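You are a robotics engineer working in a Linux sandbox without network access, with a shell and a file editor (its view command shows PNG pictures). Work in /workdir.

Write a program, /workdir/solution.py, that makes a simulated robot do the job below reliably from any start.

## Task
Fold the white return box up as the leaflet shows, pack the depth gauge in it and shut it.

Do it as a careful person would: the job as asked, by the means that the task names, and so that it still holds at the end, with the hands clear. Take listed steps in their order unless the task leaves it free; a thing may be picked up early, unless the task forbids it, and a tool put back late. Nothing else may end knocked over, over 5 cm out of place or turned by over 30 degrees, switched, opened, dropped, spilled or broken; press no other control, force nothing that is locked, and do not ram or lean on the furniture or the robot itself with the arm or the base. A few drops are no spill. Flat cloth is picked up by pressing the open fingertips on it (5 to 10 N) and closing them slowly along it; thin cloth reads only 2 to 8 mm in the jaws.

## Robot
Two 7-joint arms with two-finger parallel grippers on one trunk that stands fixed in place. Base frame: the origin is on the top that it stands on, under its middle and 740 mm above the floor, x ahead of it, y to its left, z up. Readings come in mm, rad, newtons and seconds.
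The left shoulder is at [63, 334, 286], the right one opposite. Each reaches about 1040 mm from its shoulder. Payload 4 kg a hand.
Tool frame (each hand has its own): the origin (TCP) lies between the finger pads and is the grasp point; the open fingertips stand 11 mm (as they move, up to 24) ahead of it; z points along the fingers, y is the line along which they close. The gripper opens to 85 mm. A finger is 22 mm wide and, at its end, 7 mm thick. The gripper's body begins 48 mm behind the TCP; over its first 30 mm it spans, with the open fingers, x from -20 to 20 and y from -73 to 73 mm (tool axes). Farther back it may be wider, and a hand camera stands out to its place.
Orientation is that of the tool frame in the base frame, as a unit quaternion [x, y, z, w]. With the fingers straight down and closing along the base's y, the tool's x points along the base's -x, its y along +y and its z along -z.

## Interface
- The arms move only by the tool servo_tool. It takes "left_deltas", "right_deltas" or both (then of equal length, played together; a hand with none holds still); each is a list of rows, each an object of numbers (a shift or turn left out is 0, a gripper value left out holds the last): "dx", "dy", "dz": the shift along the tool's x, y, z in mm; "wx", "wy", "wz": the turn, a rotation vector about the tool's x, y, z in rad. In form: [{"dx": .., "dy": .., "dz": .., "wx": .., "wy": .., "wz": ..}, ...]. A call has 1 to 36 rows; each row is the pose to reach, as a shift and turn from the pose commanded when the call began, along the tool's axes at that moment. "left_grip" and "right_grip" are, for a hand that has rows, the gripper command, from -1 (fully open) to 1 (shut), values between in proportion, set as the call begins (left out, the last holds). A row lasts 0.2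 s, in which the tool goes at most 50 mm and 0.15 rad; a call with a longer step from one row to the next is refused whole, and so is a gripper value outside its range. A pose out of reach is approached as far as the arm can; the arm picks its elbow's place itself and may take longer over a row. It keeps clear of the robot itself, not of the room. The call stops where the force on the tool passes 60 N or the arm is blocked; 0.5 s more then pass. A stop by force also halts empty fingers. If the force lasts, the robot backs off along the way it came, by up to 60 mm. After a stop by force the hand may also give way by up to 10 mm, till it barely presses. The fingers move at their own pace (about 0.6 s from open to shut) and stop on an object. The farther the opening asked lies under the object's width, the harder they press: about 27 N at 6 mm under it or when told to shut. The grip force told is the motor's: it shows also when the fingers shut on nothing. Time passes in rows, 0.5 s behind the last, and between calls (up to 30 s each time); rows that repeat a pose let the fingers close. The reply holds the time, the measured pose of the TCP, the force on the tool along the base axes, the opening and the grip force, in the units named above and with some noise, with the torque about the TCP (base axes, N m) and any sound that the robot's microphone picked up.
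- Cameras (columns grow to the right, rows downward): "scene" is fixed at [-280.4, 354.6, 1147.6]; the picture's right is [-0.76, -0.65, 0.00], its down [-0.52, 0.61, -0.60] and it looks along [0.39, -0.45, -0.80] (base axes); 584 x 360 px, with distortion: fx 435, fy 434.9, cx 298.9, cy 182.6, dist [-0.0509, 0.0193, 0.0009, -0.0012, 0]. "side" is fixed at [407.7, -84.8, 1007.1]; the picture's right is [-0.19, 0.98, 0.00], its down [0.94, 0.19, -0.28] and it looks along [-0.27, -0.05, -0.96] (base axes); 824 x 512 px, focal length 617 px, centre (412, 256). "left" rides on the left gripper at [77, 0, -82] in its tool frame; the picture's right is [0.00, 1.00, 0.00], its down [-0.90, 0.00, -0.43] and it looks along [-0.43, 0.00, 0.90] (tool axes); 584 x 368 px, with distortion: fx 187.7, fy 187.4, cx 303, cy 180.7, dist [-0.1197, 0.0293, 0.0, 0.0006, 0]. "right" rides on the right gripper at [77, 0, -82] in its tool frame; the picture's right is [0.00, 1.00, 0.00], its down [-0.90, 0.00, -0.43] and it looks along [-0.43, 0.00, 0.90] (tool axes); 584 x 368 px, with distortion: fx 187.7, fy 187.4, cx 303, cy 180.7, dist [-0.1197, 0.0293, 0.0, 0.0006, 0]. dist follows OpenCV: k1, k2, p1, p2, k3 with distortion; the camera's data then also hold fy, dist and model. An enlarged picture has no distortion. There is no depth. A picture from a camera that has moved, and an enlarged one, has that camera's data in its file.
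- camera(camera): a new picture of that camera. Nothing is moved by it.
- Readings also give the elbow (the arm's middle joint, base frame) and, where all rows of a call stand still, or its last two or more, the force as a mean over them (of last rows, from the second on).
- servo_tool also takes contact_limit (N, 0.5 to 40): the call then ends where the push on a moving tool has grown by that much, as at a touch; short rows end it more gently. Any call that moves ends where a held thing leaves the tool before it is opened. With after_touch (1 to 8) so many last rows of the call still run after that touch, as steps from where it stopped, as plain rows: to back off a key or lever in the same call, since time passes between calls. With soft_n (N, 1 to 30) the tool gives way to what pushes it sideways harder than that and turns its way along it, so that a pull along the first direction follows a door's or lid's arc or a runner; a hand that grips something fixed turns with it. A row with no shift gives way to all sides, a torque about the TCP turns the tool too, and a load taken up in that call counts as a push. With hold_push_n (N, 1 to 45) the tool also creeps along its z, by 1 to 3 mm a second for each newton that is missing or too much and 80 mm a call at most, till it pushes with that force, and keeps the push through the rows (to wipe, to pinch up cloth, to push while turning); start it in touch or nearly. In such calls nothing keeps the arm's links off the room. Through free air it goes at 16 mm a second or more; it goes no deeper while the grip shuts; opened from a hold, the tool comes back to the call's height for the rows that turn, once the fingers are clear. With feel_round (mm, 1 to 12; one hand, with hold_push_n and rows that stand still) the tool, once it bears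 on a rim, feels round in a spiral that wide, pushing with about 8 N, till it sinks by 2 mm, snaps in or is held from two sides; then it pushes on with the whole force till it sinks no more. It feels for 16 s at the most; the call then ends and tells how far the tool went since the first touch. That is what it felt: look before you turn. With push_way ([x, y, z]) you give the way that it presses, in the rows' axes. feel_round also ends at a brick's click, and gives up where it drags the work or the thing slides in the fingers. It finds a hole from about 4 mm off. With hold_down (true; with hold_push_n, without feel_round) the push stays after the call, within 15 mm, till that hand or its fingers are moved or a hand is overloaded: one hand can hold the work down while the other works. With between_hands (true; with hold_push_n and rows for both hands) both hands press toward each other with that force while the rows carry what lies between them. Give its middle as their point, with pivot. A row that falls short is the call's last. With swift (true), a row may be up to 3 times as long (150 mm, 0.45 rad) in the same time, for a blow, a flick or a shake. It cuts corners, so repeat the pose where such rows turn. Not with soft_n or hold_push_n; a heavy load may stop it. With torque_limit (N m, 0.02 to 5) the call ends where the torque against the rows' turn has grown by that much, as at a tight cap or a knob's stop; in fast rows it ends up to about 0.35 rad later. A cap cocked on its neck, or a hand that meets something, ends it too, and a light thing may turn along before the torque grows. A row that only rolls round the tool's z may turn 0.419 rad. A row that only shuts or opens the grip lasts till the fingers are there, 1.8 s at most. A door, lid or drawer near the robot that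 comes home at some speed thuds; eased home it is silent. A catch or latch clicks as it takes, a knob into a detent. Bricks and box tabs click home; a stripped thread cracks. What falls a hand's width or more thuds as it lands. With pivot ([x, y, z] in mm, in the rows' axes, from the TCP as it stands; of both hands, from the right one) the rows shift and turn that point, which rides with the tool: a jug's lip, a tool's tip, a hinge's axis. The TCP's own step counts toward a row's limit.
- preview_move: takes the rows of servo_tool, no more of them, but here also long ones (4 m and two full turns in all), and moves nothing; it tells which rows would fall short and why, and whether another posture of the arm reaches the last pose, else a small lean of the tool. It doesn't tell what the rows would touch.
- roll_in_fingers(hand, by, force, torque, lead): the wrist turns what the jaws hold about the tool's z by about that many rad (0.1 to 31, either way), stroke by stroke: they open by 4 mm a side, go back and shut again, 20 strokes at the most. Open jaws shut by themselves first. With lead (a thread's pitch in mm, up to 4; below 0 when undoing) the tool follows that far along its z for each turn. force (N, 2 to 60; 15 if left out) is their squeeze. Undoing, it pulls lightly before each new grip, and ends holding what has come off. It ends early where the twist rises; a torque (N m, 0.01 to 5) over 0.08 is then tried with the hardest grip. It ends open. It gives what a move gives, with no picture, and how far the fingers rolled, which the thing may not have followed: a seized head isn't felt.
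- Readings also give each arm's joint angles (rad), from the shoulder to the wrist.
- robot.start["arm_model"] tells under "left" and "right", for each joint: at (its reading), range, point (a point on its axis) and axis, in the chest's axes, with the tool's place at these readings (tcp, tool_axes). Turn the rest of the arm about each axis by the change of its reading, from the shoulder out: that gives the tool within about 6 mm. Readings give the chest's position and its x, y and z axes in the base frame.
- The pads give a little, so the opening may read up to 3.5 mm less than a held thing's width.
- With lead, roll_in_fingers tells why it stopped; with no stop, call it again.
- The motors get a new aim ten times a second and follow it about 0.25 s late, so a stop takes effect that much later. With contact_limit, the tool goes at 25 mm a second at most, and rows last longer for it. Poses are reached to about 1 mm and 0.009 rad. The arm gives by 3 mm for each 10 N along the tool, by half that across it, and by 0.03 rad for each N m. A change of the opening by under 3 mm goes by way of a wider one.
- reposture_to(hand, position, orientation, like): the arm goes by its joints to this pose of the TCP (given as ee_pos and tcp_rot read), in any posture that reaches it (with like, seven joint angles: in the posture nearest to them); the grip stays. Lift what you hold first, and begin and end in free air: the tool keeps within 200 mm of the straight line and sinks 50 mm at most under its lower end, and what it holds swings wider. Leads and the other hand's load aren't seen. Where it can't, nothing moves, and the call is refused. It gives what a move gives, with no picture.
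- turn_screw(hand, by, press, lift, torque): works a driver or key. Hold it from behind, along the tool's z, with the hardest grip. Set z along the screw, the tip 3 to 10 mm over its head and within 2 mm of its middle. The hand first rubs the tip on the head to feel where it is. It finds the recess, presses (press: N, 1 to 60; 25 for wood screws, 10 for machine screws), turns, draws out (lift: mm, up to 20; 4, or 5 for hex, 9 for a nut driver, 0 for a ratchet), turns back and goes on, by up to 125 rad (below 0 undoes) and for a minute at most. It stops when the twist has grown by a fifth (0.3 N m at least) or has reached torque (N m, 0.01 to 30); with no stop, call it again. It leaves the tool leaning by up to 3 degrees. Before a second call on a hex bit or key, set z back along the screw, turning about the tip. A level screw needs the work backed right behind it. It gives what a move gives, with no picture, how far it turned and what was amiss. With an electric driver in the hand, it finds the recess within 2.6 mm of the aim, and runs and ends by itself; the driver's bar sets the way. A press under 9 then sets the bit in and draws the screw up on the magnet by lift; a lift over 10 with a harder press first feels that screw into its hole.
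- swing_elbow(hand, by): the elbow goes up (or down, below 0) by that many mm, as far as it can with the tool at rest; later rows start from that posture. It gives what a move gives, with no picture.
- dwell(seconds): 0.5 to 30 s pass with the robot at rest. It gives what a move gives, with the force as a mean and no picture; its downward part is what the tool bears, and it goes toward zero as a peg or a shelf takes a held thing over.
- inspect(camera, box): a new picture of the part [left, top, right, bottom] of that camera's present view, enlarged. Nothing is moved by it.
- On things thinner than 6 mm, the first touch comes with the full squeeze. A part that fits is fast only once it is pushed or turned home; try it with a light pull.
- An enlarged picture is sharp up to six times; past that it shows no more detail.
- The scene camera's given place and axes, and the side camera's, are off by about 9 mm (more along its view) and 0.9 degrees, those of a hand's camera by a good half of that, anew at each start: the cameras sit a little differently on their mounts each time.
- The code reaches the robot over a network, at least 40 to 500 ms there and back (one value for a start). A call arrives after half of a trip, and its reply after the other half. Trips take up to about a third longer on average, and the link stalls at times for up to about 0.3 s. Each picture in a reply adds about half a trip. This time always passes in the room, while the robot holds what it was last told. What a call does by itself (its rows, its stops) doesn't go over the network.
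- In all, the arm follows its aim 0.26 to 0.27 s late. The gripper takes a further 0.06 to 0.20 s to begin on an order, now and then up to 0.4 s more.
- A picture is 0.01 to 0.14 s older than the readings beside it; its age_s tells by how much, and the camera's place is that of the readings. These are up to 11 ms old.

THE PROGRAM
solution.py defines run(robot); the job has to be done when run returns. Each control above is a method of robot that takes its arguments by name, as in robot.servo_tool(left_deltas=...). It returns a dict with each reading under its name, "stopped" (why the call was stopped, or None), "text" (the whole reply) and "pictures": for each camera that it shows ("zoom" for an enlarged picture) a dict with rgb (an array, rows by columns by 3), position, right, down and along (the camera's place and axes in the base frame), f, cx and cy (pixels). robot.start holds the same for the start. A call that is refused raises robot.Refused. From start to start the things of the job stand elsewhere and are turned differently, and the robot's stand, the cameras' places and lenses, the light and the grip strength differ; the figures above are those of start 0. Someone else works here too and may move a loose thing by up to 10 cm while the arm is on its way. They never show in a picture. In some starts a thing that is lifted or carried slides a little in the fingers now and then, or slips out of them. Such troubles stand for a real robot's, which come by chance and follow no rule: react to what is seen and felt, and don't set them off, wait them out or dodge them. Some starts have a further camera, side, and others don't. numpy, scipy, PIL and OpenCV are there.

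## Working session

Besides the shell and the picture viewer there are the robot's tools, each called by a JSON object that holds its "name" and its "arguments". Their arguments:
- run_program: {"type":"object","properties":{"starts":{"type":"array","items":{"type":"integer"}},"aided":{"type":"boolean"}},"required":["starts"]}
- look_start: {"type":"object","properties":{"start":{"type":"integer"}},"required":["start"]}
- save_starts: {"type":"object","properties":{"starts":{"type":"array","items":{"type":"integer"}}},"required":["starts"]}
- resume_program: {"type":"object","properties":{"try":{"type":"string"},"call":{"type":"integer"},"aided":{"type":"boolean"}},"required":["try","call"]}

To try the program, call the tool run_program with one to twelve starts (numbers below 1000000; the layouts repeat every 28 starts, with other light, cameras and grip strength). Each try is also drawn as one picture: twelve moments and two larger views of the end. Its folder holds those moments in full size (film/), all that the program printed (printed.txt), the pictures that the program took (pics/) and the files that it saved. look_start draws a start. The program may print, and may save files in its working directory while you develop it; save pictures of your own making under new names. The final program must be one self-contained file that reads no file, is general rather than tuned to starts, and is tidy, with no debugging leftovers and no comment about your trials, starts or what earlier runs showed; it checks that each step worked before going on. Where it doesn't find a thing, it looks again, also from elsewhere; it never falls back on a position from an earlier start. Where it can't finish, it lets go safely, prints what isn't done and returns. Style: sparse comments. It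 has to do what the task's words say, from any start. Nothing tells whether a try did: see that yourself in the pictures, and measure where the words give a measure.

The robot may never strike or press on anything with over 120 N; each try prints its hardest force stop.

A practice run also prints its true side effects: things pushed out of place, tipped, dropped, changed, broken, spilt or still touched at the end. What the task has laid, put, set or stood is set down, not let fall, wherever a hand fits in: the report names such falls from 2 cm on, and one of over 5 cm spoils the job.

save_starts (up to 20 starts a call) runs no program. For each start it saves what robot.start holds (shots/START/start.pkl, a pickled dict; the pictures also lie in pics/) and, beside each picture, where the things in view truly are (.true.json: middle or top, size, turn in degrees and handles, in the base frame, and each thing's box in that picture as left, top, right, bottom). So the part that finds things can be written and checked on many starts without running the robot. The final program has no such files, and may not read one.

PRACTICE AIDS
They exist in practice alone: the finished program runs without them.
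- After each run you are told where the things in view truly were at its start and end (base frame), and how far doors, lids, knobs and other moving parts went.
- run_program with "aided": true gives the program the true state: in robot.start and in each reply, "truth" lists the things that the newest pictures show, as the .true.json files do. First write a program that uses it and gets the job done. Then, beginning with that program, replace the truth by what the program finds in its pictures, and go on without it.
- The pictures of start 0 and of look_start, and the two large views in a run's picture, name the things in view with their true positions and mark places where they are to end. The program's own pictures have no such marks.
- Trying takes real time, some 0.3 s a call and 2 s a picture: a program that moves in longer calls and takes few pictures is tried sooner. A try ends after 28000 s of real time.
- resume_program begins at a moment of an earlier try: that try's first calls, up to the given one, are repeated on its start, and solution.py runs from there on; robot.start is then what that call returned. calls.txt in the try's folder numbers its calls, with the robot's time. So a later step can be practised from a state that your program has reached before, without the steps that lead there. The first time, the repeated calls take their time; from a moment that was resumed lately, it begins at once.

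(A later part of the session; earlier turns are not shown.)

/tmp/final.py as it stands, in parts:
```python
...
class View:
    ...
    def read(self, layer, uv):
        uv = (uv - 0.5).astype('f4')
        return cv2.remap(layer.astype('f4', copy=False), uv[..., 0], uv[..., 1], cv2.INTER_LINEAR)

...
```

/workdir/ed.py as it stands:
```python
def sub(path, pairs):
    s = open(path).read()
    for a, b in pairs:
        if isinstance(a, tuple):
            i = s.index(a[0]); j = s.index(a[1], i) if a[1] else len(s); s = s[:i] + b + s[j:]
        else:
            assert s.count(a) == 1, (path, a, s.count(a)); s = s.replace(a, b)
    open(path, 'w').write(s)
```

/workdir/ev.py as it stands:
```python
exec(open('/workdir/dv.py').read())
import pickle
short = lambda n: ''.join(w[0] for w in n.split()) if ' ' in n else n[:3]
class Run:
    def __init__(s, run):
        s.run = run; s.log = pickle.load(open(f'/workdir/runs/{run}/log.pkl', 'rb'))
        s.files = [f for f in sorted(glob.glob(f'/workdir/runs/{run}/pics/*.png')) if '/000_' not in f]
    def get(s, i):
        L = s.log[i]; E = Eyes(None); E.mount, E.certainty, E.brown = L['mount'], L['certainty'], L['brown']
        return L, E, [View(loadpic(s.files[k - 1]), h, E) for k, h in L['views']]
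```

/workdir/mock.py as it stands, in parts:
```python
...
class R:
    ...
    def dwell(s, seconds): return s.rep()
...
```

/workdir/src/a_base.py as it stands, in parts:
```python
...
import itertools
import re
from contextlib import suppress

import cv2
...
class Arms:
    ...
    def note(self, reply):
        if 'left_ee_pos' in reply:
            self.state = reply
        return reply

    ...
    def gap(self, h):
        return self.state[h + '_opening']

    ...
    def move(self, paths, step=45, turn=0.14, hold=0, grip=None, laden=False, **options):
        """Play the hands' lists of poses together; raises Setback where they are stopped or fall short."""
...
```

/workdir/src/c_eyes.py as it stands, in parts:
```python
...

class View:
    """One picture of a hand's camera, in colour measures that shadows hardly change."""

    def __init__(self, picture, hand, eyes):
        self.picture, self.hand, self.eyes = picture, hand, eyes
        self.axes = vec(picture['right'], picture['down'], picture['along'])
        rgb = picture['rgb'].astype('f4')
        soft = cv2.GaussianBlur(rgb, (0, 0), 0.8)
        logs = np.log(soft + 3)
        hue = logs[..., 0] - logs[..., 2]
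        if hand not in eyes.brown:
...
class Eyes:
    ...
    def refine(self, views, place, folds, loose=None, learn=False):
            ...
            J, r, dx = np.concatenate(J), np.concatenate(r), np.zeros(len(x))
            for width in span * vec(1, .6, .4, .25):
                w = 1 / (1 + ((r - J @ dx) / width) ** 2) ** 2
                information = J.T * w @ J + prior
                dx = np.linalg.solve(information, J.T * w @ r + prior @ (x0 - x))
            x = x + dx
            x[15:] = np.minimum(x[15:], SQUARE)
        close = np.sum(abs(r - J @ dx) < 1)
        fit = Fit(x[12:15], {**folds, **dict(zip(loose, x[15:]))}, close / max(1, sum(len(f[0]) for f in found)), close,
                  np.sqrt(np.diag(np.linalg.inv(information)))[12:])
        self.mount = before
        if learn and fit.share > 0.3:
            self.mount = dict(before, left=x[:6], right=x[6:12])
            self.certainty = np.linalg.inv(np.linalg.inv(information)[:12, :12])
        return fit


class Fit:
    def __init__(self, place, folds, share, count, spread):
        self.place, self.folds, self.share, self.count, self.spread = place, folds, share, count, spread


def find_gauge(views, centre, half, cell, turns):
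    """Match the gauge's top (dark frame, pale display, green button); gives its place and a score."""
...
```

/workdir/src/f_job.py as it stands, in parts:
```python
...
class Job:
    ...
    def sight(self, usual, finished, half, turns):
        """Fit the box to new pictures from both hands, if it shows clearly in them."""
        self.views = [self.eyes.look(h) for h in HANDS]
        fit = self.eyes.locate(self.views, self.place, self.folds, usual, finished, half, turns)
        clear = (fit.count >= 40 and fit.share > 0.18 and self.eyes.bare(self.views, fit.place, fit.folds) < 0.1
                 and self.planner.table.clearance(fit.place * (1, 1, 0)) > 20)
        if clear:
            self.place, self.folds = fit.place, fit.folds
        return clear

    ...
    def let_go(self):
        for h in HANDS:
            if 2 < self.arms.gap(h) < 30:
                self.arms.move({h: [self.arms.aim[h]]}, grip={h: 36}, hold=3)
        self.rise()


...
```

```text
truly, at the start (base frame, mm): white return box middle [368.0, 405.0, 2.0], turned -56.0 degrees; depth gauge middle [50.0, 154.0, 10.0], turned 60.0 degrees; white return box inside top [369.0, 406.0, 3.0], turned -56.0 degrees; leaflet middle [518.0, 186.0, 133.0], turned -132.0 degrees; white return box left back ear middle [379.0, 534.0, 2.0], turned to 0.0 degrees (shut 90.0, open 0.0); white return box right front ear middle [355.0, 276.0, 2.0], turned to -0.0 degrees (shut 90.0, open 0.0); white return box left lid wing middle [450.0, 570.0, 2.0], turned to 0.0 degrees (shut 90.0, open 0.0); white return box left side middle [312.0, 490.0, 2.0], turned to 0.0 degrees (shut 90.0, open 0.0); white return box back wall middle [436.0, 450.0, 2.0], turned to -0.0 degrees (shut 90.0, open 0.0); white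 return box lid middle [499.0, 492.0, 2.0], turned to -0.0 degrees (shut 90.0, open 0.0); white return box lid flap middle [559.0, 532.0, 2.0], turned to 0.0 degrees (shut 90.0, open 0.0); white return box right side middle [424.0, 321.0, 2.0], turned to 0.0 degrees (shut 90.0, open 0.0); white return box left front ear middle [243.0, 444.0, 2.0], turned to -0.0 degrees (shut 90.0, open 0.0); white return box right lid wing middle [552.0, 418.0, 2.0], turned to 0.0 degrees (shut 90.0, open 0.0); white return box right back ear middle [491.0, 366.0, 2.0], turned to 0.0 degrees (shut 90.0, open 0.0); white return box front wall middle [300.0, 360.0, 2.0], turned to -0.0 degrees (shut 90.0, open 0.0)
truly, at the end (base frame, mm): white return box middle [350.0, 280.0, 2.0], turned 110.0 degrees; depth gauge middle [357.0, 279.0, 13.0], turned 120.0 degrees; white return box inside top [348.0, 279.0, 3.0], turned 110.0 degrees; white return box lid middle [345.0, 278.0, 40.0], turned to 89.8 degrees (shut 90.0, open 0.0); white return box wall top middle [405.0, 300.0, 41.0], turned to 86.8 degrees (shut 90.0, open 0.0); white return box lid flap middle [398.0, 297.0, 25.0], turned to 90.5 degrees (shut 90.0, open 0.0); white return box back wall middle [292.0, 259.0, 21.0], turned to 90.6 degrees (shut 90.0, open 0.0); white return box inner wall middle [401.0, 298.0, 22.0], turned to 92.2 degrees (shut 90.0, open 0.0); white return box left lid wing middle [374.0, 206.0, 26.0], turned to 86.9 degrees (shut 90.0, open 0.0); white return box right lid wing middle [321.0, 352.0, 26.0], turned to 86.9 degrees (shut 90.0, open 0.0); white return box front wall middle [408.0, 301.0, 21.0], turned to 89.2 degrees (shut 90.0, open 0.0); white return box left back ear middle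 [315.0, 204.0, 21.0], turned to 90.0 degrees (shut 90.0, open 0.0); white return box right back ear middle [275.0, 316.0, 21.0], turned to 90.0 degrees (shut 90.0, open 0.0); white return box left side middle [377.0, 203.0, 21.0], turned to 88.9 degrees (shut 90.0, open 0.0); white return box right side middle [322.0, 357.0, 21.0], turned to 88.9 degrees (shut 90.0, open 0.0); white return box left front ear middle [424.0, 245.0, 21.0], turned to 89.5 degrees (shut 90.0, open 0.0)
truly, parts that move: white return box left back ear turns from 90 (shut) to 0 (open) degrees: 0 at the start, -68.3 to 149.4 on the way, 90 at the end; white return box right front ear turns from 90 (shut) to 0 (open) degrees: -0 at the start, -37 to 147.1 on the way, 89.5 at the end; white return box left lid wing turns from 90 (shut) to 0 (open) degrees: 0 at the start, 0 to 117.3 on the way, 86.9 at the end; white return box left side turns from 90 (shut) to 0 (open) degrees: 0 at the start, 0 to 157.9 on the way, 88.9 at the end; white return box back wall turns from 90 (shut) to 0 (open) degrees: -0 at the start, -0.2 to 90.7 on the way, 90.6 at the end; white return box lid turns from 90 (shut) to 0 (open) degrees: -0 at the start, -0.6 to 89.8 on the way, 89.8 at the end; white return box lid flap turns from 90 (shut) to 0 (open) degrees: 0 at the start, 0 to 126.5 on the way, 90.5 at the end; white return box right side turns from 90 (shut) to 0 (open) degrees: 0 at the start, 0 to 149.3 on the way, 88.9 at the end
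0 LEFT SIDE t46 368,404,-56 l2 r23
  L3   ls 81/82 
  > 397,437,41 off 
1 RIGHT SIDE t124 397,437,41 l1 r30
  L8  [ 0.5 -1.5  0.6] rs 85/80 
2 RIGHT EARS t172 395,432,41 l1 r30
  L11   rbe 79/81 rfe 79/80 
  > 402,438,-70 off 
3 LEFT EARS t252 402,438,-70 l2 r21
  L16   lbe 78/81 lfe 83/82 
  > 361,462,-90 off 
  > 342,482,-120 off 
  > 302,442,-150 off 
4 TOP t364 302,442,-150 l2 r25
  L25  [ 2.1 -2.2  0.7] top 77/75 
5 FRONT WALL t411 305,438,-150 l2 r18
  L26  [ 3.2 -3.1  0.8] 
  L28   fro 45/45 top 69/65 
6 INNER WALL t450 304,437,-150 l5 r19
   heard click, click
  L31   fro 90/89 top 95/80 inn 96/99 
7 LEFT WING t514 303,436,-150 l0 r24
  L34   lw 58/62 
8 RIGHT WING t567 301,434,-150 r4 r17
crease of the right wing: the finger lost the edge
  L37   rw 5/5 
8 RIGHT WING t606 304,438,-151 r4 r24
  L40   rw 53/55 
  > 300,442,-50 off 
  > 342,338,10 off 
9 FLAP t694 342,338,10 l2 r26
  L47  [ 1.5 -0.5 -0.2] fla 66/68 
10 LID OFF THE TABLE t740 343,336,10 l2 r29
  L50  [ 0.8 -3.5  0.2] bac 22/24 
11 BACK WALL t771 343,333,9 l2 r12
  L53  [ 3.1 -1.8  0.5] bac 45/47 lid 23/21 
12 DEPTH GAUGE t809 345,335,10 l0 r20
   REACH ['right hand out of reach, approached as far as the arm can: row 2 (row 2: the arm would meet the other arm; short by 33.0 mm and 0.0 rad)']
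depth gauge: a pose was out of reach
  L54 FAILED [ 3.1 -1.8  0.5] 
  L55 FAILED [ 3.1 -1.8  0.5] 
12 DEPTH GAUGE t841 344,335,10 l0 r20
depth gauge: the gauge is not in the fingers
  L57  [ 0.3 -4.   0.4] 
  > 263,282,-10 off 
12 DEPTH GAUGE t900 263,282,-10 r0 r27
  L61n  [-0.  -3.6  0.6] 
  gauge 107,175,60 -> 263,275,-9
  > 342,280,111 off 
13 WINGS t971 342,280,111 r2 r21
  L66n  [-6.9 -4.6  0.7] 
  L67  [ 0.9 -1.8 -0.3] lw 85/85 bac 91/90 lid 53/53 rw 85/85 
14 FLAP AND LID t1023 349,277,110 r4 r17
  L70  [-2.3  1.2 -0.3] bac 92/91 lid 91/90 fla 88/90 
The box is folded, packed and shut.
real 798 cpu 81 elbows 17 [76.1 38.6  1.5]
```

```bash
cd /workdir && python3 mb.py 079_start68 36 37 | cut -c1-130; python3 mb.py 079_start68 39 40 | cut -c1-130;  python3 mb.py 078_start49 27 28 | cut -c1-130; python3 mb.py 078_start34 25 26 | cut -c1-130
```

```text
300 lower l 4,-64,73 o85 F -0,-0,0 | r 1,41,7 o0 F -0,2,33  
301 lower l 4,-63,45 o85 F 0,0,-0 | r 1,41,7 o0 F -1,1,34  
302 act l -1,-37,63 o85 F 0,-3,-1 | r 1,41,7 o0 F -1,1,34  
303 act l -1,-42,59 o71 F -2,-2,0 | r 1,41,7 o0 F -0,0,33  
304 act l -1,-47,53 o56 F 0,-3,1 | r 1,41,7 o0 F -1,1,34  
305 act l -1,-52,50 o45 F 1,-3,-0 | r 1,41,7 o0 F -0,0,34  
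306 act l -1,-55,46 o34 F 1,-2,-1 | r 1,41,7 o0 F -0,1,34  
307 act l -1,-49,33 o36 F 1,-4,11 | r 1,41,7 o0 F -1,1,34  
308 act l -1,-52,23 o44 F 1,-4,-0 | r 1,41,8 o0 F -0,0,4 row 5 (left hand): the held thing left the tool;  
309 act l -1,-51,18 o44 F 0,-4,16 | r 1,41,7 o0 F -1,3,35  
310 pinch l -0,-53,18 o44 F -2,3,7 | r 1,41,7 o0 F -1,3,35  
311 pinch l -1,-58,20 o44 F -1,-4,7 | r 1,41,7 o0 F -1,3,35  
312 pinch l -0,-59,17 o44 F 1,-6,16 | r 1,41,7 o0 F -1,3,35  
313 pinch l 1,-45,12 o61 F -0,-2,1 | r 1,41,7 o0 F -1,3,35  
314 act l 0,-72,84 o60 F 0,-0,-0 | r 1,41,7 o0 F -1,3,35  
315 rise l 3,-71,285 o60 F -0,-0,0 | r -2,41,195 o0 F 0,0,1  
0,0 0 {'inn': 1, 'top': 73, 'fro': 42, 'lw': 0, 'fla': 0, 'bac': 0, 'lid': 0, 'rw': 0}
-0,-2 0 {'inn': 14, 'top': 78, 'fro': 47, 'lw': 0, 'fla': 0, 'bac': 1, 'lid': -1, 'rw': 0}
327 lower l -2,-64,76 o85 F 1,-0,0 | r -2,40,7 o0 F -1,0,34  
328 lower l -2,-64,44 o85 F 0,-0,-0 | r -2,40,7 o0 F -0,0,34  
329 act l 0,-38,64 o85 F -1,-2,-1 | r -2,40,7 o0 F -1,0,34  
330 act l 1,-44,59 o71 F -1,-2,-0 | r -2,40,7 o0 F -1,1,34  
331 act l 0,-48,55 o56 F 1,-2,-0 | r -2,40,7 o0 F -1,-0,33  
332 act l 1,-53,50 o45 F 1,-2,1 | r -2,41,7 o0 F -2,1,35  
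333 act l 0,-56,46 o34 F 1,-2,1 | r -2,41,7 o0 F -1,1,35  
334 act l 0,-50,32 o34 F 0,-2,6 | r -1,41,7 o0 F -1,1,34  
335 act l 1,-51,11 o32 F -0,1,4 | r -2,41,8 o0 F -1,1,34 row 9 (left hand): the held thing left the tool;  
336 act l -1,-53,9 o32 F 1,2,3 | r -1,41,7 o0 F -2,2,38  
337 pinch l -1,-57,11 o18 F 1,6,1 | r -1,40,7 o0 F -2,1,38  
338 pinch l -1,-58,11 o11 F 1,5,-5 | r -1,40,7 o0 F -2,0,38  
339 pinch l -1,-59,10 o10 F 1,-1,4 | r -1,40,7 o0 F -3,0,37  click, click
340 pinch l 0,-45,12 o60 F 0,-0,0 | r -1,40,7 o0 F -2,0,37  
341 act l -1,-72,87 o60 F -0,0,0 | r -1,40,7 o0 F -4,1,38  
342 rise l 1,-72,285 o60 F 0,0,1 | r -3,42,193 o0 F 0,0,1  
0,0 0 {'inn': 14, 'top': 78, 'fro': 47, 'lw': 0, 'fla': 0, 'bac': 1, 'lid': -1, 'rw': 0}
0,0 0 {'inn': 98, 'top': 80, 'fro': 89, 'lw': 0, 'fla': 0, 'bac': 0, 'lid': 0, 'rw': 0}
223 lower l -0,-64,74 o84 F 1,-1,0 | r 1,42,7 o0 F 2,2,32  
224 lower l -1,-64,44 o84 F -0,-0,-0 | r 1,42,7 o0 F 1,2,32  
225 act l 1,-35,64 o86 F 0,-3,-1 | r 1,42,7 o0 F 1,2,32  
226 act l 1,-40,60 o71 F 0,-3,-2 | r 1,42,7 o0 F 1,2,31  
227 act l 1,-46,55 o56 F -1,-2,1 | r 1,42,7 o0 F 0,2,32  
228 act l 1,-50,51 o45 F -1,-1,2 | r 1,42,7 o0 F 0,2,33  
229 act l 2,-53,46 o35 F -1,-2,2 | r 1,42,7 o0 F 1,2,32  
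230 act l 1,-46,33 o36 F 2,-3,11 | r 1,42,7 o0 F 1,2,32  
231 act l 1,-50,25 o44 F -1,-3,2 | r 1,42,8 o0 F 0,1,4 row 5 (left hand): the held thing left the tool;  
232 act l 1,-50,16 o44 F 3,-3,17 | r 1,42,7 o0 F -1,5,39  
233 pinch l 1,-51,17 o44 F 1,7,10 | r 1,42,7 o0 F -1,5,39  
234 pinch l 0,-56,18 o44 F 1,-3,7 | r 1,42,7 o0 F -1,5,39  
235 pinch l 0,-58,15 o44 F 1,-3,12 | r 1,42,7 o0 F -1,5,39  
236 pinch l 0,-43,13 o60 F 0,-2,1 | r 1,42,7 o0 F -1,5,39  
237 act l -0,-70,84 o60 F -0,-1,1 | r 1,42,7 o0 F -0,4,40  
238 rise l -1,-69,286 o60 F 0,0,1 | r 1,43,195 o0 F 0,-0,1  
0,0 0 {'inn': 1, 'top': 67, 'fro': 42, 'bac': 0, 'rw': 0, 'lid': 0, 'fla': 0, 'lw': 0}
-0,1 0 {'inn': 13, 'top': 74, 'fro': 50, 'bac': 0, 'rw': 0, 'lid': -1, 'fla': 0, 'lw': 0}
221 lower l -0,40,8 o0 F -3,1,25 | r 2,-62,76 o85 F 0,1,-1  
222 lower l -0,40,8 o0 F -3,1,25 | r 2,-64,44 o85 F -0,-0,-0  
223 act l 0,40,8 o0 F -3,2,25 | r 3,-39,64 o85 F -1,-3,0  
224 act l 0,40,8 o0 F -4,0,24 | r 2,-44,59 o71 F -0,-3,0  
225 act l 0,40,8 o0 F -4,1,24 | r 1,-49,54 o57 F -1,-2,-1  
226 act l 0,40,8 o0 F -3,1,25 | r 2,-53,50 o44 F 1,-1,0  
227 act l 0,40,8 o0 F -3,2,25 | r 2,-57,47 o35 F -1,-2,2  
228 act l 0,40,8 o0 F -3,1,24 | r 2,-49,36 o37 F -3,1,22  
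229 act l 1,39,9 o0 F -0,-1,1 | r 3,-52,18 o46 F -1,0,-1 row 6 (right hand): the held thing left the tool; 
230 act l 1,41,8 o0 F -1,1,27 | r 3,-54,15 o40 F -0,0,20  
231 pinch l 1,40,8 o0 F -2,1,27 | r 3,-55,15 o40 F 3,13,10  
232 pinch l 1,40,8 o0 F -1,1,27 | r 3,-59,16 o39 F 3,-0,4  
233 pinch l 1,40,8 o0 F -2,0,27 | r 3,-61,14 o38 F 0,1,17  
234 pinch l 1,40,8 o0 F -1,1,28 | r 1,-47,12 o60 F -0,-2,1  
235 act l 1,40,8 o0 F -1,0,27 | r -0,-75,85 o60 F 0,0,-0  
236 rise l -7,44,191 o0 F -0,0,0 | r 3,-74,298 o60 F -0,-0,0  
0,0 0 {'fla': 0, 'rw': 0, 'fro': 43, 'bac': 0, 'top': 66, 'inn': 1, 'lid': 0, 'lw': 0}
-5,4 0 {'fla': 0, 'rw': 0, 'fro': 47, 'bac': 0, 'top': 57, 'inn': 49, 'lid': 0, 'lw': 0}
```

```bash
cd /workdir && python3 mb.py 079_start72 53 57 | cut -c1-150
```

```text
414 travel l 112,188,222 o0 F 0,0,0 | r -2,-69,197 o0 F 0,-0,-0  
415 travel l 112,188,222 o0 F -0,-0,-0 | r -321,-144,202 o80 F -0,0,-0  
416 lift_elbow l 112,188,222 o0 F 0,1,0 | r -321,-144,202 o80 F 1,0,1  
417 pick_gauge l 112,188,222 o0 F 0,-0,-0 | r -322,-143,206 o80 F -0,0,0  
419 pick_gauge l 112,188,222 o0 F -0,1,0 | r -323,-141,168 o80 F 1,0,-1  
420 rise l 112,188,222 o0 F 0,-0,0 | r -322,-141,203 o80 F 0,-0,0  
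425 travel l 112,188,222 o0 F -0,0,0 | r -213,-231,233 o80 F -0,0,-1  
426 travel l 1,-2,275 o0 F 1,-0,-1 | r -213,-231,233 o80 F -0,0,-0  
429 travel l 113,187,223 o0 F 0,-0,0 | r -213,-231,233 o80 F -0,-0,0  
430 travel l 113,187,223 o0 F -0,-0,0 | r -319,-143,206 o80 F 0,-0,0  
431 lift_elbow l 113,187,223 o0 F 1,-0,-0 | r -320,-143,206 o80 F -0,-1,-0  
432 pick_gauge l 113,187,223 o0 F 0,0,-0 | r -321,-141,205 o80 F 0,0,-0  
434 pick_gauge l 113,187,223 o0 F -0,0,-0 | r -319,-142,99 o80 F 0,1,-1  
436 pick_gauge l 113,187,223 o0 F -0,-1,0 | r -318,-142,42 o80 F -0,0,0  
437 pick_gauge l 113,187,223 o0 F -0,0,-0 | r -320,-145,13 o80 F -0,-0,1  
438 pick_gauge l 113,187,223 o0 F -0,-0,-0 | r -322,-146,4 o42 F 0,0,-0  
439 set_down l 113,187,223 o0 F -0,0,0 | r -321,-145,8 o66 F 0,-0,-0  
440 rise l 113,187,223 o0 F 0,-0,0 | r -321,-145,199 o66 F 0,-0,1  
0,0 0 {'lw': 62, 'bac': 47, 'lid': 21, 'fla': 68, 'rw': 55, 'fro': 89, 'top': 80, 'inn': 98}
0,0 0 {'lw': 62, 'bac': 46, 'lid': 21, 'fla': 68, 'rw': 55, 'fro': 89, 'top': 80, 'inn': 98}
0,0 0 {'lw': 62, 'bac': 46, 'lid': 21, 'fla': 68, 'rw': 55, 'fro': 89, 'top': 80, 'inn': 98}
0,0 0 {'lw': 62, 'bac': 46, 'lid': 21, 'fla': 68, 'rw': 55, 'fro': 89, 'top': 80, 'inn': 98}
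0,0 0 {'lw': 62, 'bac': 46, 'lid': 21, 'fla': 68, 'rw': 55, 'fro': 89, 'top': 80, 'inn': 98}
```

```bash
cd /workdir && cat src/[a-f]_*.py > /tmp/final.py && (python3 -m pyflakes /tmp/final.py 2>&1 | head); awk 'length > 130 {n++} length > 140 {m++} length > 120 {k++} END {print k, n, m}' /tmp/final.py; python3 - <<'EOF'
import ast, re, collections
src = open('/tmp/final.py').read(); t = ast.parse(src)
names = collections.Counter(re.findall(r'[A-Za-z_]\w*', src))
for n in ast.walk(t):
    if isinstance(n, (ast.FunctionDef, ast.ClassDef)) and names[n.name] < 2: print('unused def', n.name)
    if isinstance(n, ast.Name) and isinstance(n.ctx, ast.Store) and names[n.id] < 2: print('unused', n.id)
stores = {n.attr for n in ast.walk(t) if isinstance(n, ast.Attribute) and isinstance(n.ctx, ast.Store)}
loads = {n.attr for n in ast.walk(t) if isinstance(n, ast.Attribute) and isinstance(n.ctx, ast.Load)}
print(stores - loads)
for f in ast.walk(t):
    if isinstance(f, ast.FunctionDef):
        st = {n.id for n in ast.walk(f) if isinstance(n, ast.Name) and isinstance(n.ctx, ast.Store)} | {a.arg for a in f.args.args}
        ld = {n.id for n in ast.walk(f) if isinstance(n, ast.Name) and isinstance(n.ctx, ast.Load)}
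        u = st - ld - {'_', 'self'}
        if u: print(f.name, u)
EOF
grep -n "dwell" /tmp/final.py; awk 'length > 130 {print FILENAME": "FNR": "length}' src/[a-f]_*.py
```

```text
python3.13: No module named pyflakes
54 24 6
unused def run
{'spread'}
adapt {'job'}
margin {'places'}
lead {'angle'}
act {'way'}
act {'way'}
act {'way'}
act {'h', 'way'}
161:    def dwell(self, seconds):
162:        self.note(self.robot.dwell(seconds=seconds))
src/a_base.py: 280: 132
src/b_card.py: 65: 135
src/c_eyes.py: 135: 133
src/c_eyes.py: 150: 140
src/c_eyes.py: 213: 133
src/d_plan.py: 17: 153
src/d_plan.py: 19: 144
src/d_plan.py: 74: 134
src/d_plan.py: 169: 134
src/d_plan.py: 187: 131
src/d_plan.py: 195: 144
src/d_plan.py: 231: 133
src/e_steps.py: 70: 137
src/e_steps.py: 255: 134
src/e_steps.py: 272: 156
src/e_steps.py: 273: 140
src/e_steps.py: 295: 134
src/e_steps.py: 358: 141
src/e_steps.py: 392: 137
src/f_job.py: 67: 132
src/f_job.py: 68: 144
src/f_job.py: 111: 136
src/f_job.py: 257: 131
src/f_job.py: 306: 132
```

View /workdir/runs/079_start72/film.png

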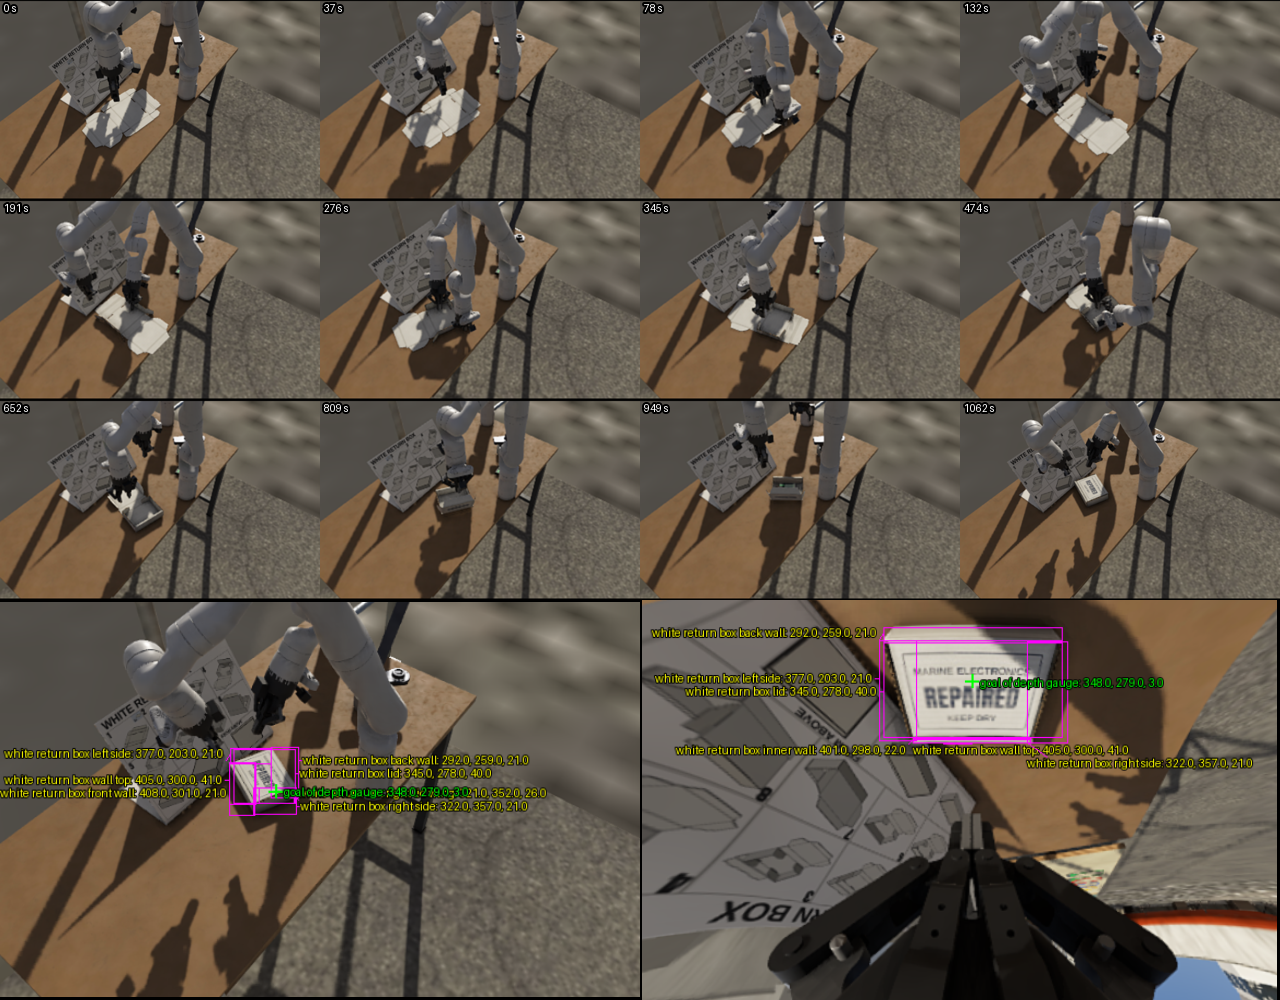

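```bash
cd /workdir && cat > /tmp/p5.py <<'EOF'
import sys; sys.path.insert(0, '/workdir')
from ed import sub
sub('src/a_base.py', [
 ("""    def dwell(self, seconds):
        self.note(self.robot.dwell(seconds=seconds))

""", ""),
 ("import re\nfrom contextlib", "import re\nfrom collections import namedtuple\nfrom contextlib"),
])
sub('src/c_eyes.py', [
 ("""class Fit:
    def __init__(self, place, folds, share, count, spread):
        self.place, self.folds, self.share, self.count, self.spread = place, folds, share, count, spread


""", ""),
 ("""close / max(1, sum(len(f[0]) for f in found)), close,
                  np.sqrt(np.diag(np.linalg.inv(information)))[12:])""", "close / max(1, sum(len(f[0]) for f in found)), close)"),
 ("seeing\n\nclass View:", "seeing\n\nFit = namedtuple('Fit', 'place folds share matches')\n\n\nclass View:"),
])
sub('src/f_job.py', [
 ("fit.count >= 40", "fit.matches >= 40"),
 ("""            if 2 < self.arms.gap(h) < 30:
                self.arms.move({h: [self.arms.aim[h]]}, grip={h: 36}, hold=3)
""", """            if 2 < self.arms.gap(h) < 30:
                with suppress(Setback):
                    self.arms.move({h: [self.arms.aim[h]]}, grip={h: 36}, hold=3)
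"""),
])
EOF
python3 /tmp/p5.py; sed -i 's/fit\.count/fit.matches/g' e1*.py mock.py; grep -n "Fit(" mock.py; awk 'length > 120 {print FILENAME":"FNR":"$0}' src/[a-f]_*.py | sed 's#src/##'
```

```text
44:def _c(old, self): self.eyes.bare = lambda *a: 0; self.eyes.refine = lambda v, p, f, *a, **k: Fit(p, f, 1, 100, 0); old(self)
a_base.py:215:        elbow = S + u * along + unit(vec(0, 0, 1) - u * u[..., 2:]) * np.sqrt(np.maximum(UPPER_ARM ** 2 - along ** 2, 0))
a_base.py:216:        links = [wrist + (elbow - wrist) * t for t in (.25, .5, .75, 1)] + [elbow + (S - elbow) * t for t in (.25, .5, .75, 1)]
a_base.py:249:        return np.min([span - 252, 710 - span, 2.5 * (113 - bend), 1.5 * (172 - abs(self.roll(h, p, R))), pillars.min(-1)], 0)
a_base.py:270:            poses.append((vec(*(S[:2] + (r + bulge * np.sin(np.pi * t)) * vec(*cs(a))), z), rot(vec(lx, ly, 0)) @ tool(heading)))
a_base.py:278:            self.note(self.robot.reposture_to(hand=h, position=pose[0].tolist(), like=[side * out, .2, 0, 1.5, 0, 1.4, side * roll],
b_card.py:37:            table[f'{side} {name}'] = (f'{side} side' if parent == 'side' else parent, [(sx * x, y) for x, y in outline])
b_card.py:65:        return [self.names.index(hinge)] + [i for n, (parent, _) in self.panels.items() if parent == hinge for i in self.hanging_on(n)]
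c_eyes.py:138:        """The best fit near the place. The hinges in usual were to be bent to those angles, and most likely are if that finished."""
c_eyes.py:143:            return self.support(views, p, f, hinges) - np.sum(np.minimum(misses, 20) / 2 + misses / 16) * (1 if finished else .4)
c_eyes.py:153:            fit = self.refine(views, p, f, {name: 5 if name in usual else 2 for name in (*usual, 'back', 'lid') if abs(f.get(name, 0)) > 5})
c_eyes.py:191:        pale, hue = (np.lib.stride_tricks.sliding_window_view(view.read(a, lines), 17, 1) for a in (view.pale, view.hue))
c_eyes.py:216:                along = np.array([np.sum(v.project(card.rim_points(f or frames[0], pick[good])[0], mount_of(y, v)) * normal[good], 1)
d_plan.py:16:    """Poses that slide the box, by a wall or else by pressing on a panel, and the least radius that they can turn it on."""
d_plan.py:17:    panels = (0, 0, 0, 150), (0, 0, 90, 150), (0, 157, 0, 140), (0, 157, 90, 140), (101, 0, 0, 60), (-101, 0, 0, 60), (0, -126, 90, 80), (0, 229, 90, 60)
d_plan.py:19:            [(tip_at((x, y, CARD), tool(heading + k), (0, 0, finger_reach(85))), radius) for x, y, heading, radius in panels for k in (0, 180)])
d_plan.py:37:    far, strides = np.full(toll.shape, np.inf), norm(ground((0, 0), (1, 1), 1)[:, :, None] + np.outer((-1, 0, 1), (0, 0, 1)))
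d_plan.py:48:        near = [(i, j, k % far.shape[2]) for i, j, k in np.array(cells[0]) + list(itertools.product((0, -1, 1), repeat=3))
d_plan.py:74:        return np.minimum(self.arms.ease(h, *pose, centres, radii), (self.table.clearance(centres[..., :12, :]) - radii[:12]).min(-1))
d_plan.py:94:        base = np.minimum(np.minimum(base, step.margin(places)), self.table.inside(place_points(places, step.borne)).min(-1))
d_plan.py:165:            loss = min(self.box_room(np.r_[[place], places[:k + 1]], folds).min(), 10) - self.box_room(line, folds).min()
d_plan.py:169:                options.append((k + 2 * min(room, 5) + min(room, 40) / 50 - 2 * max(0, loss - 4) - max(0, slip) / 4, h, handle, line))
d_plan.py:187:        """A low way for the gauge to the best of the ends (x, y, heading): the hand, its lean, and (x, y, heading, z) along it."""
d_plan.py:195:            far = distances(risk + penalty(np.minimum(free, self.room(h, (spots, rot_z(bearing(spots - S)) @ tool(0))))), nearest(spots, gauge))
d_plan.py:204:                    poses = stacked([gauge_pose(p, z, lean) for p, z in zip(track, heights)] + [gauge_pose(end, HOVER, lean)])
d_plan.py:214:                       self.table.clearance(spots) - 110, norm(spots[:, None, :2] - self.arms.feet).min(1) - FOOT - 110], 0)
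d_plan.py:215:        reach = np.max([self.room(h, (spots, rot_z(bearing(spots - S)) @ tool(0))) for h, S in self.arms.shoulder.items()], 0)
d_plan.py:225:            room = min(2 * self.room(h, pose), self.arms.apart({h: (pose[0][None], pose[1][None]), OTHER[h]: others}).min(), 70)
d_plan.py:231:        arcs = [[start, *self.arms.swing(h, start, above(goal, height), 14, bulge), goal] for bulge in (0, 60, -60, 120, -110, -160)]
d_plan.py:235:        """For goals to be reached one after another: the cost, how much the arms would overlap on the way, and the moves."""
e_steps.py:70:            job.go(h, [self.pose(out - L * (1 - cs(t)[0]), L * cs(t)[1] + self.lead(t) / 2) for t in range(0, self.lift + 1, 4)], hold=3)
e_steps.py:140:        return tip_at((0, y + c * opening / 2, z + s * opening / 2), tool(heading, (0, -lean)), (0, 0, finger_reach(opening)))
e_steps.py:197:    return tip_at((x, max(face[1], edge[1]) + gap, min(face[2], edge[2] - 23.5)), tool(90), (-11, 0, finger_reach(opening)))
e_steps.py:235:        job.go(h, [behind_lid(0, *a) for a in np.linspace((90, 35), (45, 22), 5)] + [behind_lid(0, 40, 20, gap=10)], step=12)
e_steps.py:255:        job.carry_gauge([vec(*place_points(job.place, vec((0, -5, 0)))[0, :2], job.place[2] + turn) for turn in (0, 180)], boxed=True)
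e_steps.py:272:        stances = [Stance([behind_lid(58 * sx, 45, 25, 85, 10), self.block(sx, self.half, 21, 102), self.block(sx, 58, 21, 74), self.block(sx, 68, -3, 86)],
e_steps.py:273:                          [finger((-55 * sx, -58, 47), 90 + 90 * sx, (-25 * sx, -12)), self.prod(sx, self.half, 108), self.prod(sx, 58, 74),
e_steps.py:276:        super().__init__('wings', {'back': (89, 76), 'lid': (54, 42), 'left wing': (85, 0), 'right wing': (85, 0)}, stances,
e_steps.py:295:            job.go_both({h: [self.block(sx, lid, 21, x) for lid in lids], g: [self.prod(sx, lid, x) for lid in lids]}, step=3, hold=2)
e_steps.py:299:        job.go(h, [self.block(sx, half - 8, 0, 102), self.block(sx, half, 0, 102), self.block(sx, half, 21, 102)], step=6, hold=2)
e_steps.py:358:        job.go(g, [self.on_flap(R, job.angle('back'), tilt, b) for b in np.linspace(bend, 95, 4)] + [self.guide(R, -47, 53)], step=3, hold=2)
e_steps.py:391:    steps = [Fold(f'{side} side', {f'{side} side': (82, -90), f'{side} front ear': (-28, -90), f'{side} back ear': (-28, -90)},
e_steps.py:392:                  (sx * HALF_X, 0), 90 - 90 * sx, WALL, 166, holds((-45 * sx, 0, CARD), 90 + 90 * sx, 24)) for sx, side in SIDES.items()]
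e_steps.py:395:              Fold('front wall', {'front': (43, -90), 'top': (69, -90)}, (0, -HALF_Y), -90, WALL + 1.5, 85, front_holds, gap=24),
e_steps.py:397:    steps += [Fold(f'crease of the {side} wing', {f'{side} wing': (58, -90)}, (sx * WING_X, 150), 90 - 90 * sx, WING, 118,
f_job.py:67:            astray = [h for h, (p, R) in goals.items() if norm(arms.aim[h][0] - p) + 100 * norm(rot_log(arms.aim[h][1].T @ R)) > 25]
f_job.py:68:            clear = attempt or all(arms.apart({h: stacked(poses), OTHER[h]: arms.aim[OTHER[h]]}).min() > 0 for h, poses in (then or {}).items())
f_job.py:87:        clearance = lambda h: np.minimum(arms.apart({**arms.aim, h: stacked(arms.swing(h, arms.aim[h], REST[h], 12))}), 40).sum()
f_job.py:111:            arms.move({h: arms.swing(h, arms.aim[h], (vec(x, 220 * k, 390), tool(heading * k)), 8) for h, k in OUTWARD.items()}, hold=2)
f_job.py:156:        if not self.sight({}, True, 40, range(-15, 16, 3)) and self.eyes.bare(self.views, self.place, self.folds) > 0.15:
f_job.py:160:        """Find the box and the gauge again, and measure the hinges in usual; tells whether a hand had to move for it."""
f_job.py:203:        """Come down over the gauge in stages, looking at each, and grip it by its long sides; gives the grasp's place."""
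f_job.py:234:        clear = [k for k, row in enumerate(track[:-1]) if not k or row[3] == CARRY_Z and self.planner.table.inside(row) > 50]
f_job.py:257:                    track[a:, :2] += np.linspace(0, 3, b + 1 - a).clip(0, 1)[:, None] * (self.at(over_floor)[0][:2] - track[b, :2])
f_job.py:306:        if self.gauge_gap(place_points(line, self.card.outline(vec(0, 0, 0), self.folds))) < min(0, self.gauge_gap(self.rim()) - 8):
```

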